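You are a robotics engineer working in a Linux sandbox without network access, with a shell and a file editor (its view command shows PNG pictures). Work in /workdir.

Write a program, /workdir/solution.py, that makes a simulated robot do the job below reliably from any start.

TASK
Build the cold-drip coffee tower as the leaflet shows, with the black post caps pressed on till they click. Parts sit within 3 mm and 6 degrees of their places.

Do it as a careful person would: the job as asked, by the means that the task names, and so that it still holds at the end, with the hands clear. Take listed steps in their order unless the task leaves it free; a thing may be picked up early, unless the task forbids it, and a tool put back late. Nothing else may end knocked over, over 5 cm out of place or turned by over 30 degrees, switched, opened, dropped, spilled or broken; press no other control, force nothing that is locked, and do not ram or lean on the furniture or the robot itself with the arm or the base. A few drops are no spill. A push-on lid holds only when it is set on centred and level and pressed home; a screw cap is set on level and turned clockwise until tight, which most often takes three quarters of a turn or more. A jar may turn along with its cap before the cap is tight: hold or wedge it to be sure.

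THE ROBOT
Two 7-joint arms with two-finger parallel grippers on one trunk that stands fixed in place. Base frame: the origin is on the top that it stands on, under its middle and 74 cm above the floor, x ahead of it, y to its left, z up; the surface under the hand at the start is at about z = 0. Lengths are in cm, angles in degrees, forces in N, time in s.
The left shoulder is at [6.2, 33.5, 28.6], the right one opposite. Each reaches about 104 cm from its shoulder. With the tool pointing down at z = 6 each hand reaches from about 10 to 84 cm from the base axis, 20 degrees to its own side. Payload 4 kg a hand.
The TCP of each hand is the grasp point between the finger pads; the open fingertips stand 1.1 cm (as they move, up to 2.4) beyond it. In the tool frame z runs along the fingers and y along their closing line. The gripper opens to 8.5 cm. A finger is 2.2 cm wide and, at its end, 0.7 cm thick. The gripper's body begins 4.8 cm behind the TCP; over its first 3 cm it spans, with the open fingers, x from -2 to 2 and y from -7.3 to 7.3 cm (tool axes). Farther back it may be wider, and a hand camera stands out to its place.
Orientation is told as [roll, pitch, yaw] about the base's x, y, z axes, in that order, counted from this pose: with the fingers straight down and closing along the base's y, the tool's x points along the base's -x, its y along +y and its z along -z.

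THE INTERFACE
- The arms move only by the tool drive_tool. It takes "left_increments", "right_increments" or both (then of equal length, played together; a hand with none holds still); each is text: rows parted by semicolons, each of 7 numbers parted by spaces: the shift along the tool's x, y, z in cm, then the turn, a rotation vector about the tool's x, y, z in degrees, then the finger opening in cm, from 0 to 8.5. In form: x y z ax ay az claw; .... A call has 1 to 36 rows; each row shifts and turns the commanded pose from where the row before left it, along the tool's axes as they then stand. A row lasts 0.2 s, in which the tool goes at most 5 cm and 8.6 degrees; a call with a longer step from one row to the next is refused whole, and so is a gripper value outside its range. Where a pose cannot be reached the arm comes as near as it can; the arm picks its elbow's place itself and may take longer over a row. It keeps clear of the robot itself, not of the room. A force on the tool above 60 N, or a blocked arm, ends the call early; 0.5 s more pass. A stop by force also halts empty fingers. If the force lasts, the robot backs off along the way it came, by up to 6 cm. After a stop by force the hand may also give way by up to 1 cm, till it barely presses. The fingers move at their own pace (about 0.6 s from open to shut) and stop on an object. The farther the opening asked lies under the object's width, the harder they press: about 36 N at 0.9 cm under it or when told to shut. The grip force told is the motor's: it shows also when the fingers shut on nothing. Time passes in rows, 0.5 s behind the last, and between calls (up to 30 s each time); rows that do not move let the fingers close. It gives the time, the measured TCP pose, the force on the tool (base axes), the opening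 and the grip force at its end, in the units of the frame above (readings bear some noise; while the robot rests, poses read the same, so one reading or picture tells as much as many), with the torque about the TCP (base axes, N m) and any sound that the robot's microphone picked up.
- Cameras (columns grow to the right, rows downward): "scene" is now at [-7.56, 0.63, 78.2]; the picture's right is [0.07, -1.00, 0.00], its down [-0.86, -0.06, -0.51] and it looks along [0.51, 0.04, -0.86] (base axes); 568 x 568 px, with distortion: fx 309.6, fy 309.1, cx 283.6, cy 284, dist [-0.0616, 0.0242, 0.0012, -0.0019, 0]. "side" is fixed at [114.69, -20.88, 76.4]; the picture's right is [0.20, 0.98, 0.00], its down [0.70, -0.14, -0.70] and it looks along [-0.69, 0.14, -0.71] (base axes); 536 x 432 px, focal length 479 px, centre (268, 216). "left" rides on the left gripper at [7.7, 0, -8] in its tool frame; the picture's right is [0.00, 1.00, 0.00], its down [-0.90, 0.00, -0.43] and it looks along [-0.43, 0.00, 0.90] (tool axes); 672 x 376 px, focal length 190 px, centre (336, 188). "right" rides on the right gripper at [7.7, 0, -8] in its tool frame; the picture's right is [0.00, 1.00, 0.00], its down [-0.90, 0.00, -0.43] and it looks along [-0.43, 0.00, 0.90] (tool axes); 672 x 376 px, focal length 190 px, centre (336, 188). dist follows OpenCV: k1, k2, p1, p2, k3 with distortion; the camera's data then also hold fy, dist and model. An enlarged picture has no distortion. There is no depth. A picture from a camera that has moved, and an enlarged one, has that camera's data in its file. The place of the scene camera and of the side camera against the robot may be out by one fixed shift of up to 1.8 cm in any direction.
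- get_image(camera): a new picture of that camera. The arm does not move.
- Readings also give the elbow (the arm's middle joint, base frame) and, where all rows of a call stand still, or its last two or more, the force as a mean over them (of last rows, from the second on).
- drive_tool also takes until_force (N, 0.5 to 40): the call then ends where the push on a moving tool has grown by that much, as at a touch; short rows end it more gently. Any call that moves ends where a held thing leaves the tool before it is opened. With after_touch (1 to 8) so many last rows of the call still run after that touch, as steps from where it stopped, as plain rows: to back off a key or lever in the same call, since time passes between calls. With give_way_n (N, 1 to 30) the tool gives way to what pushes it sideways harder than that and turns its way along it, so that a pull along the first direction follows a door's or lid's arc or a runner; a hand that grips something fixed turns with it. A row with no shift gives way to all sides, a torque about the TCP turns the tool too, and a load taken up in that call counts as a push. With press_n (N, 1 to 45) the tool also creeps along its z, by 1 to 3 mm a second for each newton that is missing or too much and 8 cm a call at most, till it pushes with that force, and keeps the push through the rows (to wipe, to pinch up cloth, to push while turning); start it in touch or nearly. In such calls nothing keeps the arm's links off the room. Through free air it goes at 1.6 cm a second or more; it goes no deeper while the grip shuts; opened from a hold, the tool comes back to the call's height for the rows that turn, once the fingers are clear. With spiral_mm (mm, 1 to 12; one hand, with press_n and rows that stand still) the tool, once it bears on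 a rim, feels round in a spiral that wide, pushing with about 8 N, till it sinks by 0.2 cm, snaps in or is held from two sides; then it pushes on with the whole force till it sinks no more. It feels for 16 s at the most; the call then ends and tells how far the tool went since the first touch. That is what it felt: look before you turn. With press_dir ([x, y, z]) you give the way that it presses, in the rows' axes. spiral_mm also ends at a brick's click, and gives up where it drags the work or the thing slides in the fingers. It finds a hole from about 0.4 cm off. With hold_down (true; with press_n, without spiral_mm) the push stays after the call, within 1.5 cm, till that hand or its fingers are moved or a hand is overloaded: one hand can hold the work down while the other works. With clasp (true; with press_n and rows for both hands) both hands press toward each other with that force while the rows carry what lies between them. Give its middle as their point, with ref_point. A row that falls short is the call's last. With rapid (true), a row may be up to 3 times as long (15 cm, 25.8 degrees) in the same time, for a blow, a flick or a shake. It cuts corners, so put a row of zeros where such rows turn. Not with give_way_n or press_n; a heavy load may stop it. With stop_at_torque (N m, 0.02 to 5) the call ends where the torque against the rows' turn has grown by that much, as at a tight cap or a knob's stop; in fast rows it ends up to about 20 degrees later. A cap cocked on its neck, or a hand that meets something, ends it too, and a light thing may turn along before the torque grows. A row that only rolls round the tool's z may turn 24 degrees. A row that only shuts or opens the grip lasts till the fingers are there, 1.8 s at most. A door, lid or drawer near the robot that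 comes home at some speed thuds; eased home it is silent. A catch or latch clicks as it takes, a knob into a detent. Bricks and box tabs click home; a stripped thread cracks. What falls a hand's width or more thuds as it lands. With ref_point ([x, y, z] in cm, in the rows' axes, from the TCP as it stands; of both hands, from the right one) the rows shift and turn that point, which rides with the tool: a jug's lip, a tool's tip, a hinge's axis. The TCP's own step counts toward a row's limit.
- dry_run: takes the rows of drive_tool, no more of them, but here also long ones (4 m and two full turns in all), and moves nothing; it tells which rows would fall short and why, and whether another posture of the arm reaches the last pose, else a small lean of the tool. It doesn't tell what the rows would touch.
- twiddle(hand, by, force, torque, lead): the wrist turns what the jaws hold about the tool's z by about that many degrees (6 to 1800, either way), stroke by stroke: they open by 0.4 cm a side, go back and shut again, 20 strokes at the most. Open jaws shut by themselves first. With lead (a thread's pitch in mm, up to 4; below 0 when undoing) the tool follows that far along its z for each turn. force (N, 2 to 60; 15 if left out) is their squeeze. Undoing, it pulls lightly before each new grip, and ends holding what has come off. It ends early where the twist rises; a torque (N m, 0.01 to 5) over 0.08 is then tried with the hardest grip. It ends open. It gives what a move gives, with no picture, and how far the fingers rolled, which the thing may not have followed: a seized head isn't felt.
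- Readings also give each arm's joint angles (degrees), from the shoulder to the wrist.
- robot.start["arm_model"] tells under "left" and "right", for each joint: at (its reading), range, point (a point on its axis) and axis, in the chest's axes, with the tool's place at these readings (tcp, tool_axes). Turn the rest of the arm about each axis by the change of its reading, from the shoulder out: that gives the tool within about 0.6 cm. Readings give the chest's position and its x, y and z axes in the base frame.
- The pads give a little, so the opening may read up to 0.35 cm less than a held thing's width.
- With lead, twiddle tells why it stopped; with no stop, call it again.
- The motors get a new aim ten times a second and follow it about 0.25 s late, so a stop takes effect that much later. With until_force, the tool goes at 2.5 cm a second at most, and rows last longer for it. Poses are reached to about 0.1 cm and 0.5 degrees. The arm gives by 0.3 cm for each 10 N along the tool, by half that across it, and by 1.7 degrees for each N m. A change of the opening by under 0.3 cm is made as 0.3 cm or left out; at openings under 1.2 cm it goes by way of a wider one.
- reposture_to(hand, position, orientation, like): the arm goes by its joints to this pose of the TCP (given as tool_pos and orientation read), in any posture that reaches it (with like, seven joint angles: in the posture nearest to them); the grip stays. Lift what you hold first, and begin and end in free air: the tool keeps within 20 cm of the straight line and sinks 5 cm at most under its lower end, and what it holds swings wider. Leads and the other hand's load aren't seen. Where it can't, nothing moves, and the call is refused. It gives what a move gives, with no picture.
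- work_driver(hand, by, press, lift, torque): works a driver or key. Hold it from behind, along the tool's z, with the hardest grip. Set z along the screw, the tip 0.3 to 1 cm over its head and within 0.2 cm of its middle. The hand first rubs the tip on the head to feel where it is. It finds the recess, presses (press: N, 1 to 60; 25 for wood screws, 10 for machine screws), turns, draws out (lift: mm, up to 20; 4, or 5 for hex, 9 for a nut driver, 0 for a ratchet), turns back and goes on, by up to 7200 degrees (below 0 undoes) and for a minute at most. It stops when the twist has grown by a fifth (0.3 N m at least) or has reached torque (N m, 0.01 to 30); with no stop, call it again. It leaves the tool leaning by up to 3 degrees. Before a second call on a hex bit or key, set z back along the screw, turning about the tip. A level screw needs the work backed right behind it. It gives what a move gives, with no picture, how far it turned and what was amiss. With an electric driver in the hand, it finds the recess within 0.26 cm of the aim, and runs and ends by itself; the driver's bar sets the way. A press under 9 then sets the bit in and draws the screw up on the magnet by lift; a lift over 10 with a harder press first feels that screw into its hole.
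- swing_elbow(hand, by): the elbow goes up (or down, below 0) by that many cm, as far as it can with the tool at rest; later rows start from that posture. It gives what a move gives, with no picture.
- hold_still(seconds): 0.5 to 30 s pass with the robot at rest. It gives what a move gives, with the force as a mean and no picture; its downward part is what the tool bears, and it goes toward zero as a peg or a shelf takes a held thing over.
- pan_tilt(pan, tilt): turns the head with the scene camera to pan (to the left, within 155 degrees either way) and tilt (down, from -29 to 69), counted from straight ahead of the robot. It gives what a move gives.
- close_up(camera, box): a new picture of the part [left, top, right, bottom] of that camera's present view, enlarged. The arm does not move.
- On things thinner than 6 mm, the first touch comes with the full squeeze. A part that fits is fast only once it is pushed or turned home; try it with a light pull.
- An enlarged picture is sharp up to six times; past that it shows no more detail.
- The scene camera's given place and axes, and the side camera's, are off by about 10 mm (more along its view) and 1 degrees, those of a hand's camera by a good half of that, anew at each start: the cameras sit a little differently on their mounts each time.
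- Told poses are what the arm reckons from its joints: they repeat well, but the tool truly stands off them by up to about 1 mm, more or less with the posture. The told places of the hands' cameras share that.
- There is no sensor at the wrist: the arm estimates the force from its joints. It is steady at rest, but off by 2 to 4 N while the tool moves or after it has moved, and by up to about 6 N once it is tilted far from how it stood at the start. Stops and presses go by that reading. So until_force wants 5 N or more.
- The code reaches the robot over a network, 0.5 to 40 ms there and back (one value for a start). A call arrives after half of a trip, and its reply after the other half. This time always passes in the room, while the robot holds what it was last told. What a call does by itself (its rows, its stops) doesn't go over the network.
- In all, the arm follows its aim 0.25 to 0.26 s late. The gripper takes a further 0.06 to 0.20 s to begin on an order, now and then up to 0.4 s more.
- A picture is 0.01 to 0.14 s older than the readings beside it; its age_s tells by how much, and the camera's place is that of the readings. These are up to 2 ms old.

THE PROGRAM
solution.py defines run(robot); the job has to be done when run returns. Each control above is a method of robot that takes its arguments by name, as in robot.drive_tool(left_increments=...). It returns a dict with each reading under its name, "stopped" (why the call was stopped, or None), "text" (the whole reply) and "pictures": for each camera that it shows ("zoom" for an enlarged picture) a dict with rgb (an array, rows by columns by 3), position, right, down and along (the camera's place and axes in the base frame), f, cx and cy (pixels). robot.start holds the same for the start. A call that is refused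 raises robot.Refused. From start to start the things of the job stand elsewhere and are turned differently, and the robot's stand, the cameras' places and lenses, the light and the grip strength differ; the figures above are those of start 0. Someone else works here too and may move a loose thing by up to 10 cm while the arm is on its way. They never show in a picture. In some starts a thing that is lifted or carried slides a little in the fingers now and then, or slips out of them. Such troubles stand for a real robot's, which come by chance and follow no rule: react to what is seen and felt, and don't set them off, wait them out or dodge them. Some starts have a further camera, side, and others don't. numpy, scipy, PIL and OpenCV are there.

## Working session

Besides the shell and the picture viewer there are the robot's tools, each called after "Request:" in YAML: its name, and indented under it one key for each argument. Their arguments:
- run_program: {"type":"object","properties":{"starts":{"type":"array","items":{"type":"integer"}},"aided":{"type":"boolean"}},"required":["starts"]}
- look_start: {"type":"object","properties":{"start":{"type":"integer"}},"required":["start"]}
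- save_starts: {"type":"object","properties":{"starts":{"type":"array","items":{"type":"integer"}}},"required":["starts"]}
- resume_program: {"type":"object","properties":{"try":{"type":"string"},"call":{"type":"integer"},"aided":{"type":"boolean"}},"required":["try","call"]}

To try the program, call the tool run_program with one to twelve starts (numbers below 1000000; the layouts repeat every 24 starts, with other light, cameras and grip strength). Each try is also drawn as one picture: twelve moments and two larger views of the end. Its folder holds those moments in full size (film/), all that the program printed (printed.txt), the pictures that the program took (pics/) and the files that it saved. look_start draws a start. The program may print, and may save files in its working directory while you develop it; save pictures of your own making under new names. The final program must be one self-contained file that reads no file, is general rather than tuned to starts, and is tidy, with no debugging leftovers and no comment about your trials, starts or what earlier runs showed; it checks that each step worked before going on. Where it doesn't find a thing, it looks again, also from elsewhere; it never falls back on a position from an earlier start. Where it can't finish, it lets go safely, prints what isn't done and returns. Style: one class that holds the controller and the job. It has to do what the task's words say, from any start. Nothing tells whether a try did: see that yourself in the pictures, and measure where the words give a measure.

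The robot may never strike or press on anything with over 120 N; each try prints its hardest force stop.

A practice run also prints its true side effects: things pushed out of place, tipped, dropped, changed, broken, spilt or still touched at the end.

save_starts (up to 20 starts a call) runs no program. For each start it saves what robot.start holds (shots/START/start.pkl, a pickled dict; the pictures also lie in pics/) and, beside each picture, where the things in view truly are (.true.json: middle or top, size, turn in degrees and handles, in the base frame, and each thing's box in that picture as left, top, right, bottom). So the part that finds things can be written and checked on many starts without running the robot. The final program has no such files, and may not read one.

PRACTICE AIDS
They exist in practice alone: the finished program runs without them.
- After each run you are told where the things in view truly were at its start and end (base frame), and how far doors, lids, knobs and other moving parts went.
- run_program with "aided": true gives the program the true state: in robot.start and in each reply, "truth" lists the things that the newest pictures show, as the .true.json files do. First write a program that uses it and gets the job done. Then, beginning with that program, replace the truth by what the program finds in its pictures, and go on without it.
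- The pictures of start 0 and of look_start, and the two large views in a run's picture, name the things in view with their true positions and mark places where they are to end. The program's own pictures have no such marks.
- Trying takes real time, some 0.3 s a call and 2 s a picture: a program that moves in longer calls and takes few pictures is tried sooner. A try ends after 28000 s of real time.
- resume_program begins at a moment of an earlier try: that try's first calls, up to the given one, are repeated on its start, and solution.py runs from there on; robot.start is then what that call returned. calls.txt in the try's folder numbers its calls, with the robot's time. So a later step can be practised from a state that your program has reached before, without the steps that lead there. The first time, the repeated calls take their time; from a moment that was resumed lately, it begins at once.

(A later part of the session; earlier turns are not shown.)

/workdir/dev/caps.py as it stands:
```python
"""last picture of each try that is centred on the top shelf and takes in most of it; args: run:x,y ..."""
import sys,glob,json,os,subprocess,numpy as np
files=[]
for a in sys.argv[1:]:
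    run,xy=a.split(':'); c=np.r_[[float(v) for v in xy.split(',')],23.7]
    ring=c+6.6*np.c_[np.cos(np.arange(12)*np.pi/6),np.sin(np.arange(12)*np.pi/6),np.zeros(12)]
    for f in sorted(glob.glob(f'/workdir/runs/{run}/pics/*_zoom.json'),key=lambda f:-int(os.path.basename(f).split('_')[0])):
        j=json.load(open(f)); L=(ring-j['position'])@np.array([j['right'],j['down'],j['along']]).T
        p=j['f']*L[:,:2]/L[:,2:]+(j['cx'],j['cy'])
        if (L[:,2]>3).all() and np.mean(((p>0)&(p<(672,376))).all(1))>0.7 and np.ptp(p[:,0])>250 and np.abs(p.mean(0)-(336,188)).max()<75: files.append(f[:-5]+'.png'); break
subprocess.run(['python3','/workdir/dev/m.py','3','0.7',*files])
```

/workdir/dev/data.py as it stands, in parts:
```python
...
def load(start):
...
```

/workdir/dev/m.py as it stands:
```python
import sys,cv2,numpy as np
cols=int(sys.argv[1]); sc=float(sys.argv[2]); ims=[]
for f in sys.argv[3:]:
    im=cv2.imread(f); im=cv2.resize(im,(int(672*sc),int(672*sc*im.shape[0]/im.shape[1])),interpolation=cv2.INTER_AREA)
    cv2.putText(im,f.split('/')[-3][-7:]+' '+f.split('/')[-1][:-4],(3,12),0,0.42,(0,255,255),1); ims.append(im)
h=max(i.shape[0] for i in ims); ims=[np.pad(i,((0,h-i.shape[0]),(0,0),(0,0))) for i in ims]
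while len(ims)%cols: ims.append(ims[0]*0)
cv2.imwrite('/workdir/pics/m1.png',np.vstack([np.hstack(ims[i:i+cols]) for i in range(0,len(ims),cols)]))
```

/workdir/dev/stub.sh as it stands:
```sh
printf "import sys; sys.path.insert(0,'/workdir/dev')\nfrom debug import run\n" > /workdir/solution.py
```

View /workdir/pics/m1.png

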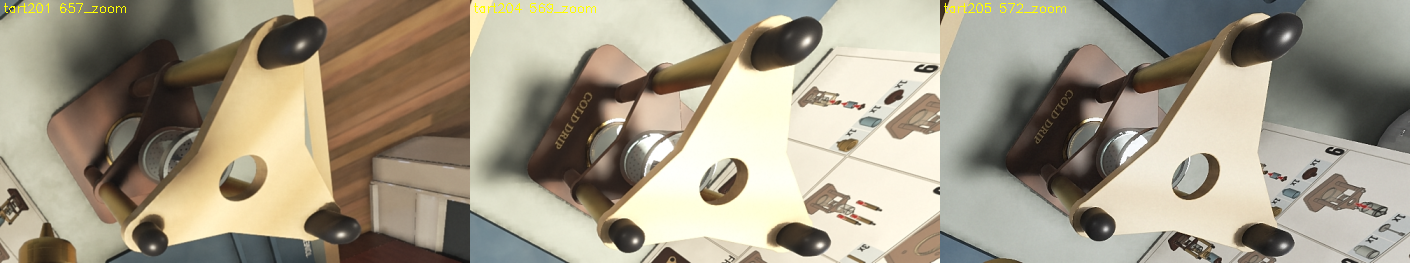

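Request:
run_program:
  starts: [206,207,208,209,210,211]

```text
start 206: the program ran to its end; ended at 893 s after 710 calls; force stops 0; side effects: none; picture: runs/039_start206/film.png
truly, at the start (base frame, cm): coffee tower base middle [42.3, -1.1, 1.3], turned 101.0 degrees; walnut post middle [45.0, -45.9, 7.8], turned 95.0 degrees; brass post middle [38.3, -43.7, 6.6], turned 95.0 degrees; walnut post middle [44.6, -40.4, 7.8], turned 95.0 degrees; brass post middle [37.9, -38.2, 6.6], turned 95.0 degrees; walnut post middle [44.2, -34.9, 7.8], turned 95.0 degrees; brass post middle [37.5, -32.7, 6.6], turned 95.0 degrees; walnut shelf middle [56.9, -39.8, 2.5], turned 95.0 degrees; maple shelf middle [53.5, -29.7, 2.5], turned 155.0 degrees; coffee carafe middle [38.6, 15.1, 5.2], turned 7.0 degrees; brewing cup middle [47.4, 27.8, 5.0], turned 86.0 degrees; steel filter middle [58.5, 20.0, 4.8], turned 5.0 degrees; brass dripper middle [58.8, 26.4, 3.5], turned 86.0 degrees; water funnel middle [59.0, 35.8, 5.6], turned -75.0 degrees; funnel lid middle [60.7, 11.1, 2.2], turned 81.0 degrees; post cap middle [44.2, -28.9, 2.3], turned 5.0 degrees
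truly, at the end (base frame, cm): coffee tower base middle [42.3, -1.0, 1.3], turned 101.0 degrees; walnut post middle [35.8, -2.2, 7.5], turned -164.0 degrees; brass post middle [46.6, -6.1, 18.7], turned 137.0 degrees; walnut post middle [46.5, -6.1, 7.5], turned -156.0 degrees; brass post middle [44.5, 5.2, 18.7], turned -170.0 degrees; walnut post middle [44.5, 5.2, 7.5], turned 142.0 degrees; brass post middle [35.8, -2.2, 18.7], turned 146.0 degrees; walnut shelf middle [40.7, -1.4, 12.2], turned 100.0 degrees; maple shelf middle [43.4, -2.3, 23.2], turned -140.0 degrees; coffee carafe middle [42.2, -1.0, 6.2], turned -9.0 degrees; brewing cup middle [42.3, -1.1, 14.9], turned 48.0 degrees; steel filter middle [42.2, -1.0, 16.7], turned -27.0 degrees; brass dripper middle [42.3, -1.1, 23.3], turned 92.0 degrees; water funnel middle [42.3, -1.1, 28.4], turned -126.0 degrees; funnel lid middle [42.3, -1.1, 33.6], turned 76.0 degrees; post cap middle [35.8, -2.2, 24.8], turned 51.0 degrees
Setback at the post cap: the post cap has been moved
The tower is built.

start 207: the program ran to its end; ended at 792 s after 609 calls; force stops 0; side effects: none; picture: runs/039_start207/film.png
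truly, at the start (base frame, cm): coffee tower base middle [42.8, -6.2, 1.3], turned 86.0 degrees; walnut post middle [45.4, -46.2, 7.8], turned 92.0 degrees; brass post middle [38.8, -43.8, 6.6], turned 92.0 degrees; walnut post middle [45.2, -40.7, 7.8], turned 92.0 degrees; brass post middle [38.6, -38.3, 6.6], turned 92.0 degrees; walnut post middle [45.0, -35.3, 7.8], turned 92.0 degrees; brass post middle [38.5, -32.8, 6.6], turned 92.0 degrees; walnut shelf middle [57.6, -40.7, 2.5], turned 92.0 degrees; maple shelf middle [54.6, -30.5, 2.5], turned 152.0 degrees; coffee carafe middle [39.2, 15.4, 5.2], turned 99.0 degrees; brewing cup middle [46.1, 25.8, 5.0], turned 96.0 degrees; steel filter middle [56.3, 15.3, 4.8], turned 23.0 degrees; brass dripper middle [56.0, 22.4, 3.2], turned 5.0 degrees; water funnel middle [43.5, 46.2, 2.9], turned 5.0 degrees; funnel lid middle [57.2, 38.6, 2.8], turned 176.0 degrees; post cap middle [45.3, -29.2, 2.3], turned 2.0 degrees
truly, at the end (base frame, cm): coffee tower base middle [42.8, -6.2, 1.3], turned 86.0 degrees; walnut post middle [36.2, -5.7, 7.5], turned -157.0 degrees; brass post middle [45.7, -12.1, 18.7], turned 138.0 degrees; walnut post middle [45.7, -12.1, 7.5], turned -144.0 degrees; brass post middle [46.5, -0.7, 18.7], turned -158.0 degrees; walnut post middle [46.4, -0.7, 7.5], turned 138.0 degrees; brass post middle [36.2, -5.7, 18.7], turned 132.0 degrees; walnut shelf middle [41.1, -6.1, 12.2], turned 86.0 degrees; maple shelf middle [43.5, -7.7, 23.2], turned -154.0 degrees; coffee carafe middle [42.8, -6.2, 6.2], turned 88.0 degrees; brewing cup middle [42.8, -6.2, 14.9], turned 64.0 degrees; steel filter middle [42.8, -6.1, 16.7], turned -9.0 degrees; brass dripper middle [42.8, -6.1, 23.3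], turned -31.0 degrees; water funnel middle [42.8, -6.1, 28.4], turned 87.0 degrees; funnel lid middle [42.8, -6.2, 33.6], turned 115.0 degrees; post cap middle [46.5, -0.7, 24.8], turned -5.0 degrees
The tower is built.

start 208: the program ran to its end; ended at 831 s after 614 calls; force stops 0; side effects: none; picture: runs/039_start208/film.png
truly, at the start (base frame, cm): coffee tower base middle [45.3, -5.1, 1.3], turned 92.0 degrees; walnut post middle [44.5, -46.0, 7.8], turned 90.0 degrees; brass post middle [38.0, -43.3, 6.6], turned 90.0 degrees; walnut post middle [44.5, -40.5, 7.8], turned 90.0 degrees; brass post middle [38.0, -37.8, 6.6], turned 90.0 degrees; walnut post middle [44.5, -35.0, 7.8], turned 90.0 degrees; brass post middle [38.0, -32.3, 6.6], turned 90.0 degrees; walnut shelf middle [56.8, -40.9, 2.5], turned 90.0 degrees; maple shelf middle [54.2, -30.5, 2.5], turned 150.0 degrees; coffee carafe middle [41.9, 9.7, 4.6], turned 170.0 degrees; brewing cup middle [47.0, 25.5, 5.0], turned 90.0 degrees; steel filter middle [52.8, 12.4, 4.8], turned -153.0 degrees; brass dripper middle [38.6, 20.6, 3.2], turned 49.0 degrees; water funnel middle [45.5, 42.5, 4.4], turned -57.0 degrees; funnel lid middle [63.7, 39.2, 2.4], turned 171.0 degrees; post cap middle [45.0, -29.0, 2.3], turned 0.0 degrees
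truly, at the end (base frame, cm): coffee tower base middle [45.4, -5.1, 1.3], turned 92.0 degrees; walnut post middle [38.7, -5.3, 7.5], turned -163.0 degrees; brass post middle [48.4, 0.7, 18.7], turned -159.0 degrees; walnut post middle [48.8, -10.7, 7.5], turned 133.0 degrees; brass post middle [38.7, -5.3, 18.7], turned -164.0 degrees; walnut post middle [48.4, 0.7, 7.5], turned 136.0 degrees; brass post middle [48.9, -10.7, 18.7], turned 122.0 degrees; walnut shelf middle [43.6, -5.2, 12.2], turned 92.0 degrees; maple shelf middle [46.2, -6.5, 23.2], turned -148.0 degrees; coffee carafe middle [45.3, -5.1, 6.2], turned 169.0 degrees; brewing cup middle [45.3, -5.1, 14.9], turned 55.0 degrees; steel filter middle [45.4, -5.1, 16.7], turned -177.0 degrees; brass dripper middle [45.4, -5.1, 23.3], turned -15.0 degrees; water funnel middle [45.3, -5.1, 28.4], turned -113.0 degrees; funnel lid middle [45.3, -5.1, 33.6], turned 71.0 degrees; post cap middle [48.4, 0.7, 24.8], turned 9.0 degrees
The tower is built.

start 209: the program ran to its end; ended at 805 s after 623 calls; force stops 0; side effects: none; picture: runs/039_start209/film.png
truly, at the start (base frame, cm): coffee tower base middle [42.2, -2.7, 1.3], turned 96.0 degrees; walnut post middle [44.5, -46.0, 7.8], turned 90.0 degrees; brass post middle [38.0, -43.3, 6.6], turned 90.0 degrees; walnut post middle [44.5, -40.5, 7.8], turned 90.0 degrees; brass post middle [38.0, -37.8, 6.6], turned 90.0 degrees; walnut post middle [44.5, -35.0, 7.8], turned 90.0 degrees; brass post middle [38.0, -32.3, 6.6], turned 90.0 degrees; walnut shelf middle [56.8, -40.9, 2.5], turned 90.0 degrees; maple shelf middle [54.2, -30.5, 2.5], turned 150.0 degrees; coffee carafe middle [43.4, 14.0, 5.2], turned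 -155.0 degrees; brewing cup middle [47.0, 25.5, 5.0], turned 90.0 degrees; steel filter middle [53.8, 16.0, 4.8], turned 74.0 degrees; brass dripper middle [58.5, 25.0, 3.5], turned 90.0 degrees; water funnel middle [54.5, 42.8, 4.4], turned 86.0 degrees; funnel lid middle [37.5, 36.3, 2.8], turned -4.0 degrees; post cap middle [45.0, -29.0, 2.3], turned 0.0 degrees
truly, at the end (base frame, cm): coffee tower base middle [42.2, -2.7, 1.3], turned 96.0 degrees; walnut post middle [35.7, -3.4, 7.5], turned -166.0 degrees; brass post middle [44.9, 3.4, 18.7], turned -161.0 degrees; walnut post middle [46.1, -8.0, 7.5], turned 159.0 degrees; brass post middle [35.7, -3.4, 18.7], turned -163.0 degrees; walnut post middle [44.9, 3.4, 7.5], turned 139.0 degrees; brass post middle [46.2, -8.0, 18.7], turned 123.0 degrees; walnut shelf middle [40.6, -2.9, 12.2], turned 96.0 degrees; maple shelf middle [43.2, -4.0, 23.2], turned -144.0 degrees; coffee carafe middle [42.2, -2.7, 6.2], turned -168.0 degrees; brewing cup middle [42.2, -2.7, 14.9], turned 60.0 degrees; steel filter middle [42.1, -2.6, 16.7], turned 58.0 degrees; brass dripper middle [42.3, -2.7, 23.3], turned 20.0 degrees; water funnel middle [42.3, -2.8, 28.4], turned 26.0 degrees; funnel lid middle [42.3, -2.8, 33.6], turned -63.0 degrees; post cap middle [46.2, -8.0, 24.8], turned 33.0 degrees
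The tower is built.

start 210: the program ran to its end; ended at 858 s after 642 calls; force stops 0; side effects: none; picture: runs/039_start210/film.png
truly, at the start (base frame, cm): coffee tower base middle [43.1, -1.4, 1.3], turned 80.0 degrees; walnut post middle [45.6, -46.0, 7.8], turned 97.0 degrees; brass post middle [38.8, -44.2, 6.6], turned 97.0 degrees; walnut post middle [44.9, -40.6, 7.8], turned 97.0 degrees; brass post middle [38.1, -38.7, 6.6], turned 97.0 degrees; walnut post middle [44.1, -35.1, 7.8], turned 97.0 degrees; brass post middle [37.3, -33.3, 6.6], turned 97.0 degrees; walnut shelf middle [57.1, -39.4, 2.5], turned 97.0 degrees; maple shelf middle [53.2, -29.4, 2.5], turned 157.0 degrees; coffee carafe middle [37.0, 18.1, 5.2], turned -44.0 degrees; brewing cup middle [46.9, 28.0, 5.0], turned 96.0 degrees; steel filter middle [59.2, 8.7, 3.6], turned -13.0 degrees; brass dripper middle [56.1, 24.9, 3.2], turned 173.0 degrees; water funnel middle [43.2, 38.1, 5.6], turned 106.0 degrees; funnel lid middle [66.9, 23.9, 2.3], turned -9.0 degrees; post cap middle [43.9, -29.1, 2.3], turned 7.0 degrees
truly, at the end (base frame, cm): coffee tower base middle [43.1, -1.4, 1.3], turned 80.0 degrees; walnut post middle [36.6, -0.3, 7.5], turned -149.0 degrees; brass post middle [36.6, -0.2, 18.7], turned 165.0 degrees; walnut post middle [47.4, 3.7, 7.5], turned 151.0 degrees; brass post middle [45.3, -7.6, 18.7], turned 179.0 degrees; walnut post middle [45.3, -7.6, 7.5], turned -144.0 degrees; brass post middle [47.4, 3.7, 18.7], turned 146.0 degrees; walnut shelf middle [43.7, -3.0, 12.2], turned -160.0 degrees; maple shelf middle [43.7, -2.9, 23.2], turned -160.0 degrees; coffee carafe middle [43.0, -1.3, 6.2], turned -60.0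 degrees; brewing cup middle [43.1, -1.5, 14.9], turned 71.0 degrees; steel filter middle [43.1, -1.5, 16.7], turned -39.0 degrees; brass dripper middle [43.1, -1.4, 23.3], turned 99.0 degrees; water funnel middle [43.1, -1.4, 28.4], turned 54.0 degrees; funnel lid middle [43.0, -1.3, 33.6], turned -52.0 degrees; post cap middle [36.6, -0.2, 24.8], turned 58.0 degrees
The tower is built.

start 211: the program ran to its end; ended at 1541 s after 1210 calls; force stops 0; side effects: none; picture: runs/039_start211/film.png
truly, at the start (base frame, cm): coffee tower base middle [45.4, -2.0, 1.3], turned 101.0 degrees; walnut post middle [44.8, -45.9, 7.8], turned 94.0 degrees; brass post middle [38.1, -43.7, 6.6], turned 94.0 degrees; walnut post middle [44.4, -40.5, 7.8], turned 94.0 degrees; brass post middle [37.8, -38.2, 6.6], turned 94.0 degrees; walnut post middle [44.1, -35.0, 7.8], turned 94.0 degrees; brass post middle [37.4, -32.7, 6.6], turned 94.0 degrees; walnut shelf middle [56.8, -40.1, 2.5], turned 94.0 degrees; maple shelf middle [53.5, -29.9, 2.5], turned 154.0 degrees; coffee carafe middle [46.2, 15.1, 5.2], turned -130.0 degrees; brewing cup middle [48.7, 25.6, 5.0], turned 90.0 degrees; steel filter middle [55.5, 13.9, 4.8], turned 58.0 degrees; brass dripper middle [57.8, 28.6, 3.2], turned -166.0 degrees; water funnel middle [68.6, 36.2, 4.4], turned -107.0 degrees; funnel lid middle [53.0, 38.9, 2.5], turned 7.0 degrees; post cap middle [44.2, -28.9, 2.3], turned 4.0 degrees
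truly, at the end (base frame, cm): coffee tower base middle [45.4, -2.0, 1.3], turned 101.0 degrees; walnut post middle [38.9, -3.3, 7.5], turned -160.0 degrees; brass post middle [47.6, 4.3, 18.7], turned -160.0 degrees; walnut post middle [49.8, -6.9, 7.5], turned 147.0 degrees; brass post middle [39.0, -3.3, 18.7], turned -170.0 degrees; walnut post middle [47.5, 4.3, 7.5], turned 101.0 degrees; brass post middle [49.8, -6.9, 18.7], turned 128.0 degrees; walnut shelf middle [43.8, -2.3, 12.2], turned 101.0 degrees; maple shelf middle [46.6, -3.2, 23.2], turned -139.0 degrees; coffee carafe middle [45.4, -2.0, 6.2], turned -155.0 degrees; brewing cup middle [45.5, -1.9, 14.9], turned 55.0 degrees; steel filter middle [45.5, -1.9, 16.7], turned 30.0 degrees; brass dripper middle [45.4, -2.0, 23.3], turned 160.0 degrees; water funnel middle [45.5, -2.0, 28.4], turned -149.0 degrees; funnel lid middle [45.5, -2.0, 33.6], turned -85.0 degrees; post cap middle [47.6, 4.3, 24.8], turned -34.0 degrees
Setback at the walnut post: stopped in row 14 (right hand): the held thing left the tool; the commanded pose is now the measured one
Setback at the walnut post: the walnut post has been moved
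Setback at the walnut post: the right hand finds no free way
Setback at the walnut post: the right hand finds no free way
Setback at the walnut post: the right hand finds no free way
Setback at the walnut post: the right hand finds no free way
Setback at the walnut post: the fingers find no room at the walnut post
The tower is built.
```

```bash
cd /workdir; md5sum solution.py dev/solution_v6.py; python3 dev/caps.py 039_start206:42.3,-1.0 039_start207:42.8,-6.2 039_start208:45.4,-5.1 039_start209:42.2,-2.7 039_start210:43.1,-1.4 039_start211:45.4,-2.0
```

```text
e79c6d556b2d8eb88370ce06046f6b31  solution.py
e79c6d556b2d8eb88370ce06046f6b31  dev/solution_v6.py
```

View /workdir/pics/m1.png

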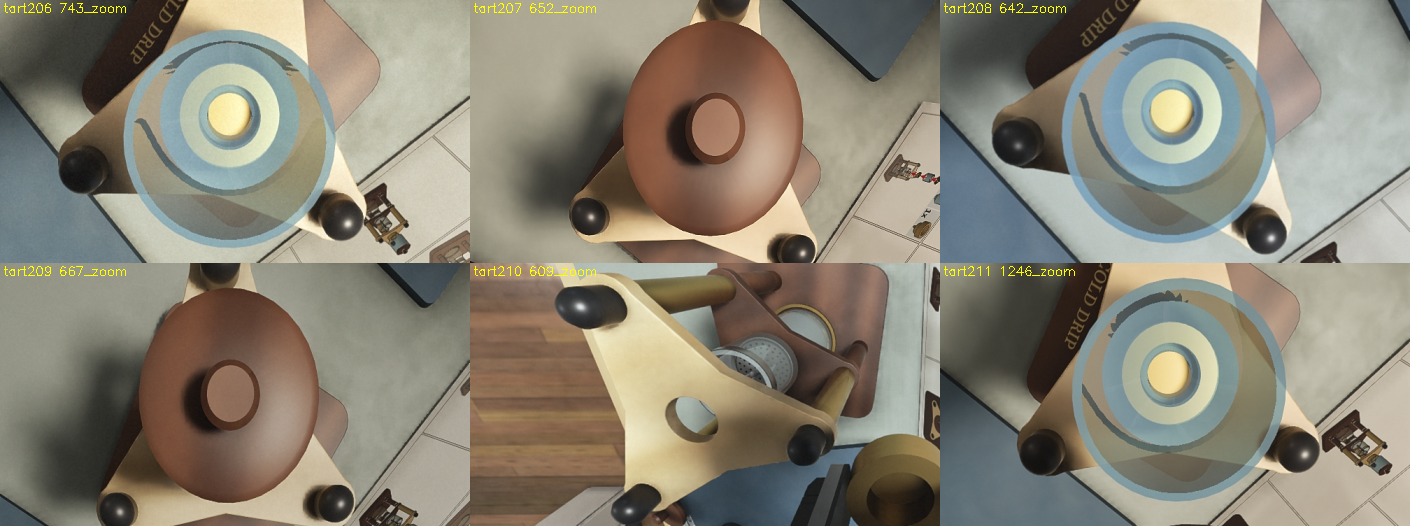

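View /workdir/runs/039_start211/film.png

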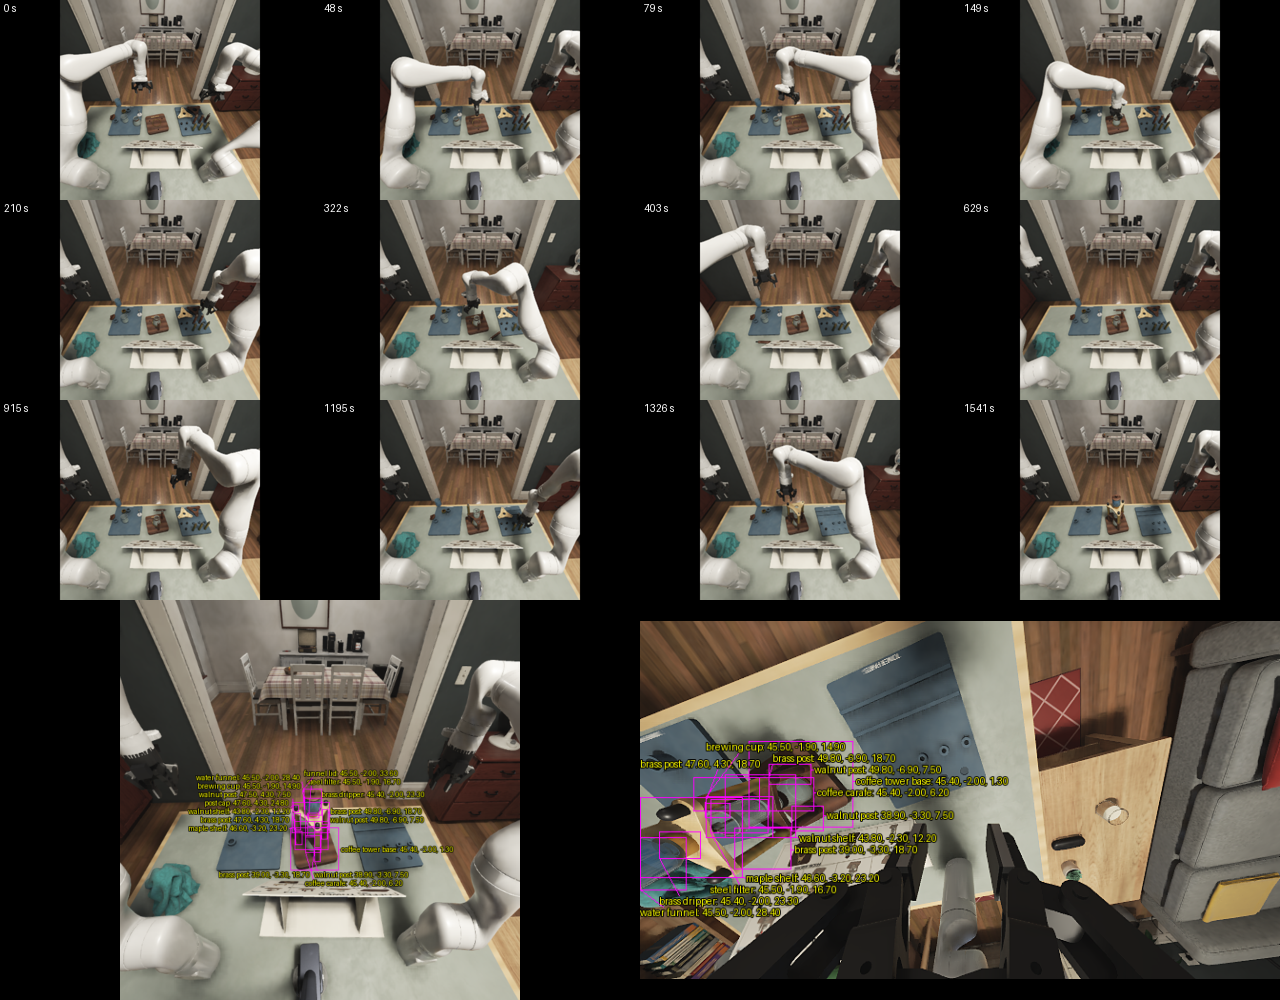

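```bash
cd /workdir; cat > dev/caps.py <<'EOF'
"""last picture of each try that takes in all three caps; args: run:x,y,turn of the base"""
import sys,glob,json,os,subprocess,numpy as np
files=[]
for a in sys.argv[1:]:
    run,xy=a.split(':'); x,y,t=[float(v) for v in xy.split(',')]; a=np.radians(t+90+np.arange(3)*120)
    caps=np.array([x,y,24.3])+6.6*np.c_[np.cos(a),np.sin(a),np.zeros(3)]
    for f in sorted(glob.glob(f'/workdir/runs/{run}/pics/*_zoom.json'),key=lambda f:-int(os.path.basename(f).split('_')[0])):
        j=json.load(open(f)); L=(caps-j['position'])@np.array([j['right'],j['down'],j['along']]).T
        p=j['f']*L[:,:2]/L[:,2:]+(j['cx'],j['cy'])
        if (L[:,2]>3).all() and ((p>12)&(p<(660,364))).all() and np.ptp(p[:,0])>170: files.append(f[:-5]+'.png'); break
subprocess.run(['python3','/workdir/dev/m.py','3','0.7',*files])
EOF
python3 dev/caps.py 039_start206:42.3,-1.0,101 039_start208:45.4,-5.1,92 039_start211:45.4,-2.0,101
python3 - <<'EOF'
import itertools
C=[l.split() for l in open('/workdir/runs/039_start211/calls.txt')]
s=''.join({'drive_tool':'d','close_up':'c','reposture_to':'R'}.get(c[-1],'?') for c in C if 190<float(c[1])<1080)
print(s.replace('cccccc','P'))
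EOF
```

```text
ddddddcdcdcdcdcdcdddcdcdccdcdddddddcdcdcdcdddcdcdddcddddPdPdPdPddPdPdPdPddcdcdcdcdcdcdcdcdcdcdddcdcdddddcddcdcddddcdddPdPdPdPddPdPdPdPddcdcdcdcdcdcddcdcddcdcdddcdcdddddcdcddcdcdRdPdPdPdPddPdPdPdPddcdcdcdcdcdcdcdcdRdPdPdPdPddPdPdPdPddcdcdcdcdcdcdcdcdRdPdPdPdPddPdPdPdPddcdcdcdcdcdcdcdcdRdPdPdPdPddPdPdPdPddcdcdcdcdcdcdcdcdddPdPdPdPddPdPdPdPddRdcdcdcdcdcdcdcdcddddcdcdddcdcdccdcdddddcdcdcdcddddcdcdddcdcdccdcdddddcdcddcdcddcdc
```

View /workdir/pics/m1.png

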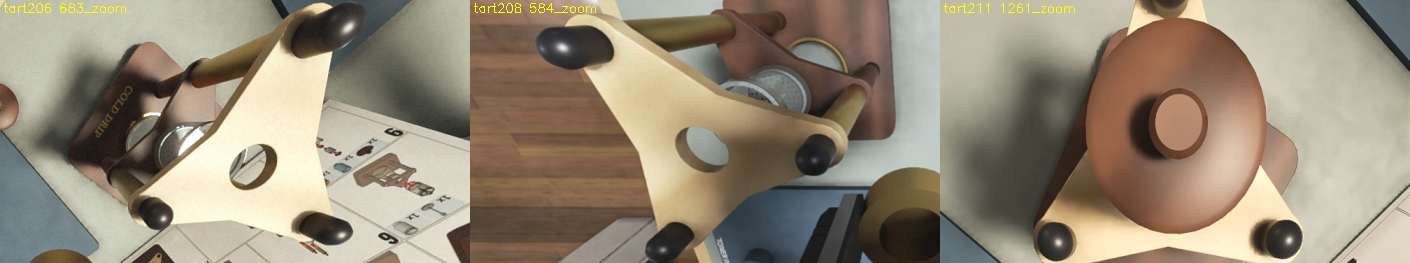

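```bash
cd /workdir; sh dev/stub.sh; cat solution.py
```

```text
import sys; sys.path.insert(0,'/workdir/dev')
from debug import run
```

Request:
run_program:
  starts: [211,132,133,134,135,136,137]
  aided: true

```text
start 211: the program ran to its end; ended at 850 s after 664 calls; force stops 0; side effects: none; picture: runs/040_start211/film.png
truly, at the start (base frame, cm): coffee tower base middle [45.4, -2.0, 1.3], turned 101.0 degrees; walnut post middle [44.8, -45.9, 7.8], turned 94.0 degrees; brass post middle [38.1, -43.7, 6.6], turned 94.0 degrees; walnut post middle [44.4, -40.5, 7.8], turned 94.0 degrees; brass post middle [37.8, -38.2, 6.6], turned 94.0 degrees; walnut post middle [44.1, -35.0, 7.8], turned 94.0 degrees; brass post middle [37.4, -32.7, 6.6], turned 94.0 degrees; walnut shelf middle [56.8, -40.1, 2.5], turned 94.0 degrees; maple shelf middle [53.5, -29.9, 2.5], turned 154.0 degrees; coffee carafe middle [46.2, 15.1, 5.2], turned -130.0 degrees; brewing cup middle [48.7, 25.6, 5.0], turned 90.0 degrees; steel filter middle [55.5, 13.9, 4.8], turned 58.0 degrees; brass dripper middle [57.8, 28.6, 3.2], turned -166.0 degrees; water funnel middle [68.6, 36.2, 4.4], turned -107.0 degrees; funnel lid middle [53.0, 38.9, 2.5], turned 7.0 degrees; post cap middle [44.2, -28.9, 2.3], turned 4.0 degrees
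truly, at the end (base frame, cm): coffee tower base middle [45.4, -2.0, 1.3], turned 101.0 degrees; walnut post middle [38.9, -3.3, 7.5], turned -151.0 degrees; brass post middle [49.9, -7.0, 18.7], turned 147.0 degrees; walnut post middle [49.8, -7.0, 7.5], turned -154.0 degrees; brass post middle [47.6, 4.3, 18.7], turned -161.0 degrees; walnut post middle [47.5, 4.3, 7.5], turned 143.0 degrees; brass post middle [39.0, -3.3, 18.7], turned 115.0 degrees; walnut shelf middle [43.8, -2.3, 12.2], turned 102.0 degrees; maple shelf middle [46.5, -3.2, 23.2], turned -139.0 degrees; coffee carafe middle [45.4, -2.0, 6.2], turned -150.0 degrees; brewing cup middle [45.4, -2.0, 14.9], turned 60.0 degrees; steel filter middle [45.5, -1.9, 16.7], turned 31.0 degrees; brass dripper middle [45.4, -2.0, 23.3], turned 171.0 degrees; water funnel middle [45.5, -2.0, 28.4], turned -151.0 degrees; funnel lid middle [45.5, -2.0, 33.6], turned -77.0 degrees; post cap middle [47.6, 4.3, 24.8], turned -3.0 degrees
Setback at the post cap: the post cap has been moved
The tower is built.
built 17 real 1509 s

start 132: the program ran to its end; ended at 814 s after 617 calls; force stops 0; side effects: none; picture: runs/040_start132/film.png
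truly, at the start (base frame, cm): coffee tower base middle [46.2, 4.1, 1.3], turned 89.0 degrees; walnut post middle [43.8, -36.8, 7.8], turned 88.0 degrees; brass post middle [37.4, -33.9, 6.6], turned 88.0 degrees; walnut post middle [44.1, -31.4, 7.8], turned 88.0 degrees; brass post middle [37.7, -28.4, 6.6], turned 88.0 degrees; walnut post middle [44.3, -25.9, 7.8], turned 88.0 degrees; brass post middle [37.9, -22.9, 6.6], turned 88.0 degrees; walnut shelf middle [56.4, -32.3, 2.5], turned 88.0 degrees; maple shelf middle [54.2, -21.8, 2.5], turned 148.0 degrees; coffee carafe middle [53.1, 25.6, 5.2], turned -83.0 degrees; brewing cup middle [47.0, 35.5, 5.0], turned 90.0 degrees; steel filter middle [55.0, 18.1, 3.6], turned 2.0 degrees; brass dripper middle [53.9, 34.4, 3.2], turned -51.0 degrees; water funnel middle [47.5, 52.6, 4.4], turned -79.0 degrees; funnel lid middle [63.7, 51.6, 1.6], turned 171.0 degrees; post cap middle [45.1, -19.9, 2.3], turned -2.0 degrees
truly, at the end (base frame, cm): coffee tower base middle [46.2, 4.1, 1.3], turned 89.0 degrees; walnut post middle [39.6, 4.3, 7.5], turned -161.0 degrees; brass post middle [49.4, -1.7, 18.7], turned 122.0 degrees; walnut post middle [49.6, 9.7, 7.5], turned 122.0 degrees; brass post middle [39.6, 4.3, 18.7], turned 78.0 degrees; walnut post middle [49.4, -1.7, 7.5], turned 87.0 degrees; brass post middle [49.6, 9.7, 18.7], turned 71.0 degrees; walnut shelf middle [44.5, 4.1, 12.2], turned 88.0 degrees; maple shelf middle [47.0, 2.7, 23.2], turned -152.0 degrees; coffee carafe middle [46.1, 4.2, 6.2], turned -104.0 degrees; brewing cup middle [46.2, 4.0, 14.9], turned 60.0 degrees; steel filter middle [46.1, 4.0, 16.7], turned -4.0 degrees; brass dripper middle [46.2, 4.1, 23.3], turned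 -90.0 degrees; water funnel middle [46.2, 4.1, 28.4], turned -135.0 degrees; funnel lid middle [46.3, 4.1, 33.6], turned 116.0 degrees; post cap middle [49.4, -1.7, 24.8], turned -11.0 degrees
The tower is built.
built 17 real 1670 s

start 133: the program ran to its end; ended at 797 s after 617 calls; force stops 0; side effects: none; picture: runs/040_start133/film.png
truly, at the start (base frame, cm): coffee tower base middle [45.8, -8.4, 1.3], turned 85.0 degrees; walnut post middle [44.5, -46.0, 7.8], turned 90.0 degrees; brass post middle [38.0, -43.3, 6.6], turned 90.0 degrees; walnut post middle [44.5, -40.5, 7.8], turned 90.0 degrees; brass post middle [38.0, -37.8, 6.6], turned 90.0 degrees; walnut post middle [44.5, -35.0, 7.8], turned 90.0 degrees; brass post middle [38.0, -32.3, 6.6], turned 90.0 degrees; walnut shelf middle [56.8, -40.9, 2.5], turned 90.0 degrees; maple shelf middle [54.2, -30.5, 2.5], turned 150.0 degrees; coffee carafe middle [41.4, 17.8, 5.2], turned 180.0 degrees; brewing cup middle [48.1, 27.1, 5.0], turned 92.0 degrees; steel filter middle [37.3, 7.7, 3.6], turned -4.0 degrees; brass dripper middle [57.1, 22.8, 3.2], turned 172.0 degrees; water funnel middle [64.6, 26.8, 5.6], turned 113.0 degrees; funnel lid middle [48.9, 42.3, 1.8], turned -55.0 degrees; post cap middle [45.0, -29.0, 2.3], turned 0.0 degrees
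truly, at the end (base frame, cm): coffee tower base middle [45.8, -8.4, 1.3], turned 85.0 degrees; walnut post middle [39.2, -7.8, 7.5], turned 179.0 degrees; brass post middle [48.6, -14.3, 18.7], turned 140.0 degrees; walnut post middle [48.5, -14.3, 7.5], turned -140.0 degrees; brass post middle [49.6, -2.9, 18.7], turned 179.0 degrees; walnut post middle [49.6, -3.0, 7.5], turned 120.0 degrees; brass post middle [39.3, -7.7, 18.7], turned 116.0 degrees; walnut shelf middle [44.1, -8.2, 12.2], turned 85.0 degrees; maple shelf middle [46.5, -9.8, 23.2], turned -155.0 degrees; coffee carafe middle [45.7, -8.3, 6.2], turned 156.0 degrees; brewing cup middle [45.7, -8.3, 14.9], turned 52.0 degrees; steel filter middle [45.7, -8.3, 16.7], turned 12.0 degrees; brass dripper middle [45.8, -8.4, 23.3], turned -178.0 degrees; water funnel middle [45.8, -8.4, 28.4], turned 89.0 degrees; funnel lid middle [45.8, -8.4, 33.6], turned 165.0 degrees; post cap middle [49.6, -2.9, 24.8], turned 89.0 degrees
The tower is built.
built 17 real 1509 s

start 134: the program ran to its end; ended at 969 s after 772 calls; force stops 0; side effects: none; picture: runs/040_start134/film.png
truly, at the start (base frame, cm): coffee tower base middle [42.3, -1.1, 1.3], turned 101.0 degrees; walnut post middle [45.0, -45.9, 7.8], turned 95.0 degrees; brass post middle [38.3, -43.7, 6.6], turned 95.0 degrees; walnut post middle [44.6, -40.4, 7.8], turned 95.0 degrees; brass post middle [37.9, -38.2, 6.6], turned 95.0 degrees; walnut post middle [44.2, -34.9, 7.8], turned 95.0 degrees; brass post middle [37.5, -32.7, 6.6], turned 95.0 degrees; walnut shelf middle [56.9, -39.8, 2.5], turned 95.0 degrees; maple shelf middle [53.5, -29.7, 2.5], turned 155.0 degrees; coffee carafe middle [38.6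, 15.1, 5.2], turned 7.0 degrees; brewing cup middle [47.4, 27.8, 5.0], turned 86.0 degrees; steel filter middle [58.5, 20.0, 4.8], turned 5.0 degrees; brass dripper middle [58.8, 26.4, 3.5], turned 86.0 degrees; water funnel middle [59.0, 35.8, 5.6], turned -75.0 degrees; funnel lid middle [60.7, 11.1, 2.2], turned 81.0 degrees; post cap middle [44.2, -28.9, 2.3], turned 5.0 degrees
truly, at the end (base frame, cm): coffee tower base middle [42.3, -1.1, 1.3], turned 101.0 degrees; walnut post middle [35.8, -2.3, 7.5], turned -173.0 degrees; brass post middle [35.9, -2.3, 18.7], turned 157.0 degrees; walnut post middle [46.6, -6.0, 7.5], turned -161.0 degrees; brass post middle [46.6, -6.0, 18.7], turned -85.0 degrees; walnut post middle [44.5, 5.1, 7.5], turned 139.0 degrees; brass post middle [44.5, 5.2, 18.7], turned 133.0 degrees; walnut shelf middle [40.7, -1.4, 12.2], turned 101.0 degrees; maple shelf middle [43.4, -2.3, 23.2], turned -139.0 degrees; coffee carafe middle [42.2, -1.0, 6.2], turned -13.0 degrees; brewing cup middle [42.3, -1.1, 14.9], turned 54.0 degrees; steel filter middle [42.3, -1.1, 16.7], turned -9.0 degrees; brass dripper middle [42.3, -1.1, 23.3], turned 106.0 degrees; water funnel middle [42.3, -1.1, 28.4], turned -125.0 degrees; funnel lid middle [42.3, -1.2, 33.6], turned 84.0 degrees; post cap middle [44.5, 5.2, 24.8], turned -13.0 degrees
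Setback at the brass post: stopped in row 17 (right hand): the held thing left the tool; the commanded pose is now the measured one
Setback at the water funnel: the water funnel is not in the fingers
The tower is built.
built 17 real 2245 s

start 135: the program ran to its end; ended at 809 s after 622 calls; force stops 0; side effects: none; picture: runs/040_start135/film.png
truly, at the start (base frame, cm): coffee tower base middle [42.8, -6.2, 1.3], turned 86.0 degrees; walnut post middle [45.4, -46.2, 7.8], turned 92.0 degrees; brass post middle [38.8, -43.8, 6.6], turned 92.0 degrees; walnut post middle [45.2, -40.7, 7.8], turned 92.0 degrees; brass post middle [38.6, -38.3, 6.6], turned 92.0 degrees; walnut post middle [45.0, -35.3, 7.8], turned 92.0 degrees; brass post middle [38.5, -32.8, 6.6], turned 92.0 degrees; walnut shelf middle [57.6, -40.7, 2.5], turned 92.0 degrees; maple shelf middle [54.6, -30.5, 2.5], turned 152.0 degrees; coffee carafe middle [39.2, 15.4, 5.2], turned 99.0 degrees; brewing cup middle [46.1, 25.8, 5.0], turned 96.0 degrees; steel filter middle [56.3, 15.3, 4.8], turned 23.0 degrees; brass dripper middle [56.0, 22.4, 3.2], turned 5.0 degrees; water funnel middle [43.5, 46.2, 2.9], turned 5.0 degrees; funnel lid middle [57.2, 38.6, 2.8], turned 176.0 degrees; post cap middle [45.3, -29.2, 2.3], turned 2.0 degrees
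truly, at the end (base frame, cm): coffee tower base middle [42.8, -6.2, 1.3], turned 86.0 degrees; walnut post middle [36.2, -5.7, 7.5], turned -154.0 degrees; brass post middle [45.7, -12.1, 18.7], turned 143.0 degrees; walnut post middle [45.7, -12.1, 7.5], turned -144.0 degrees; brass post middle [46.5, -0.7, 18.7], turned -164.0 degrees; walnut post middle [46.4, -0.7, 7.5], turned 135.0 degrees; brass post middle [36.2, -5.7, 18.7], turned 147.0 degrees; walnut shelf middle [41.1, -6.1, 12.2], turned 86.0 degrees; maple shelf middle [43.5, -7.7, 23.2], turned -154.0 degrees; coffee carafe middle [42.7, -6.2, 6.2], turned 78.0 degrees; brewing cup middle [42.8, -6.2, 14.9], turned 56.0 degrees; steel filter middle [42.9, -6.3, 16.7], turned 1.0 degrees; brass dripper middle [42.8, -6.1, 23.3], turned -10.0 degrees; water funnel middle [42.8, -6.2, 28.4], turned 102.0 degrees; funnel lid middle [42.8, -6.2, 33.6], turned 109.0 degrees; post cap middle [45.7, -12.1, 24.8], turned 27.0 degrees
The tower is built.
built 17 real 1876 s

start 136: the program ran to its end; ended at 1135 s after 888 calls; force stops 0; side effects: none; picture: runs/040_start136/film.png
truly, at the start (base frame, cm): coffee tower base middle [45.3, -5.1, 1.3], turned 92.0 degrees; walnut post middle [44.5, -46.0, 7.8], turned 90.0 degrees; brass post middle [38.0, -43.3, 6.6], turned 90.0 degrees; walnut post middle [44.5, -40.5, 7.8], turned 90.0 degrees; brass post middle [38.0, -37.8, 6.6], turned 90.0 degrees; walnut post middle [44.5, -35.0, 7.8], turned 90.0 degrees; brass post middle [38.0, -32.3, 6.6], turned 90.0 degrees; walnut shelf middle [56.8, -40.9, 2.5], turned 90.0 degrees; maple shelf middle [54.2, -30.5, 2.5], turned 150.0 degrees; coffee carafe middle [41.9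, 9.7, 4.6], turned 170.0 degrees; brewing cup middle [47.0, 25.5, 5.0], turned 90.0 degrees; steel filter middle [52.8, 12.4, 4.8], turned -153.0 degrees; brass dripper middle [38.6, 20.6, 3.2], turned 49.0 degrees; water funnel middle [45.5, 42.5, 4.4], turned -57.0 degrees; funnel lid middle [63.7, 39.2, 2.4], turned 171.0 degrees; post cap middle [45.0, -29.0, 2.3], turned 0.0 degrees
truly, at the end (base frame, cm): coffee tower base middle [45.3, -5.1, 1.3], turned 92.0 degrees; walnut post middle [38.8, -5.3, 7.5], turned -160.0 degrees; brass post middle [48.8, -10.7, 18.7], turned -85.0 degrees; walnut post middle [48.8, -10.7, 7.5], turned -166.0 degrees; brass post middle [48.4, 0.8, 18.7], turned -164.0 degrees; walnut post middle [48.4, 0.7, 7.5], turned 137.0 degrees; brass post middle [38.8, -5.3, 18.7], turned 127.0 degrees; walnut shelf middle [43.7, -5.2, 12.2], turned 92.0 degrees; maple shelf middle [46.2, -6.5, 23.2], turned -148.0 degrees; coffee carafe middle [45.3, -5.1, 6.2], turned 168.0 degrees; brewing cup middle [45.4, -5.2, 14.9], turned 59.0 degrees; steel filter middle [45.3, -5.2, 16.7], turned -175.0 degrees; brass dripper middle [45.4, -5.1, 23.3], turned -16.0 degrees; water funnel middle [45.4, -5.1, 28.4], turned -121.0 degrees; funnel lid middle [45.4, -5.2, 33.6], turned 97.0 degrees; post cap middle [38.8, -5.3, 24.8], turned -20.0 degrees
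Setback at the carafe: the carafe is not in the fingers
Setback at the walnut post: the walnut post does not sit in its place
Setback at the brass post: the brass post is not in the fingers
The tower is built.
built 17 real 2519 s

start 137: the program ran to its end; ended at 845 s after 687 calls; force stops 0; side effects: none; picture: runs/040_start137/film.png
truly, at the start (base frame, cm): coffee tower base middle [42.2, -2.7, 1.3], turned 96.0 degrees; walnut post middle [44.5, -46.0, 7.8], turned 90.0 degrees; brass post middle [38.0, -43.3, 6.6], turned 90.0 degrees; walnut post middle [44.5, -40.5, 7.8], turned 90.0 degrees; brass post middle [38.0, -37.8, 6.6], turned 90.0 degrees; walnut post middle [44.5, -35.0, 7.8], turned 90.0 degrees; brass post middle [38.0, -32.3, 6.6], turned 90.0 degrees; walnut shelf middle [56.8, -40.9, 2.5], turned 90.0 degrees; maple shelf middle [54.2, -30.5, 2.5], turned 150.0 degrees; coffee carafe middle [43.4, 14.0, 5.2], turned -155.0 degrees; brewing cup middle [47.0, 25.5, 5.0], turned 90.0 degrees; steel filter middle [53.8, 16.0, 4.8], turned 74.0 degrees; brass dripper middle [58.5, 25.0, 3.5], turned 90.0 degrees; water funnel middle [54.5, 42.8, 4.4], turned 86.0 degrees; funnel lid middle [37.5, 36.3, 2.8], turned -4.0 degrees; post cap middle [45.0, -29.0, 2.3], turned 0.0 degrees
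truly, at the end (base frame, cm): coffee tower base middle [42.2, -2.7, 1.3], turned 96.0 degrees; walnut post middle [35.7, -3.4, 7.5], turned -163.0 degrees; brass post middle [46.2, -8.0, 18.7], turned 133.0 degrees; walnut post middle [46.2, -8.0, 7.5], turned 150.0 degrees; brass post middle [44.9, 3.4, 18.7], turned -160.0 degrees; walnut post middle [44.9, 3.4, 7.5], turned 133.0 degrees; brass post middle [35.7, -3.3, 18.7], turned 130.0 degrees; walnut shelf middle [40.6, -2.9, 12.2], turned 96.0 degrees; maple shelf middle [43.2, -4.0, 23.2], turned -144.0 degrees; coffee carafe middle [42.2, -2.6, 6.2], turned -180.0 degrees; brewing cup middle [42.3, -2.7, 14.9], turned 57.0 degrees; steel filter middle [42.2, -2.7, 16.7], turned 45.0 degrees; brass dripper middle [42.2, -2.7, 23.3], turned 78.0 degrees; water funnel middle [42.2, -2.7, 28.4], turned 25.0 degrees; funnel lid middle [42.2, -2.7, 33.6], turned -43.0 degrees; post cap middle [35.7, -3.3, 24.8], turned -14.0 degrees
Setback at the funnel lid: the funnel lid has been moved
The tower is built.
built 17 real 1489 s
```

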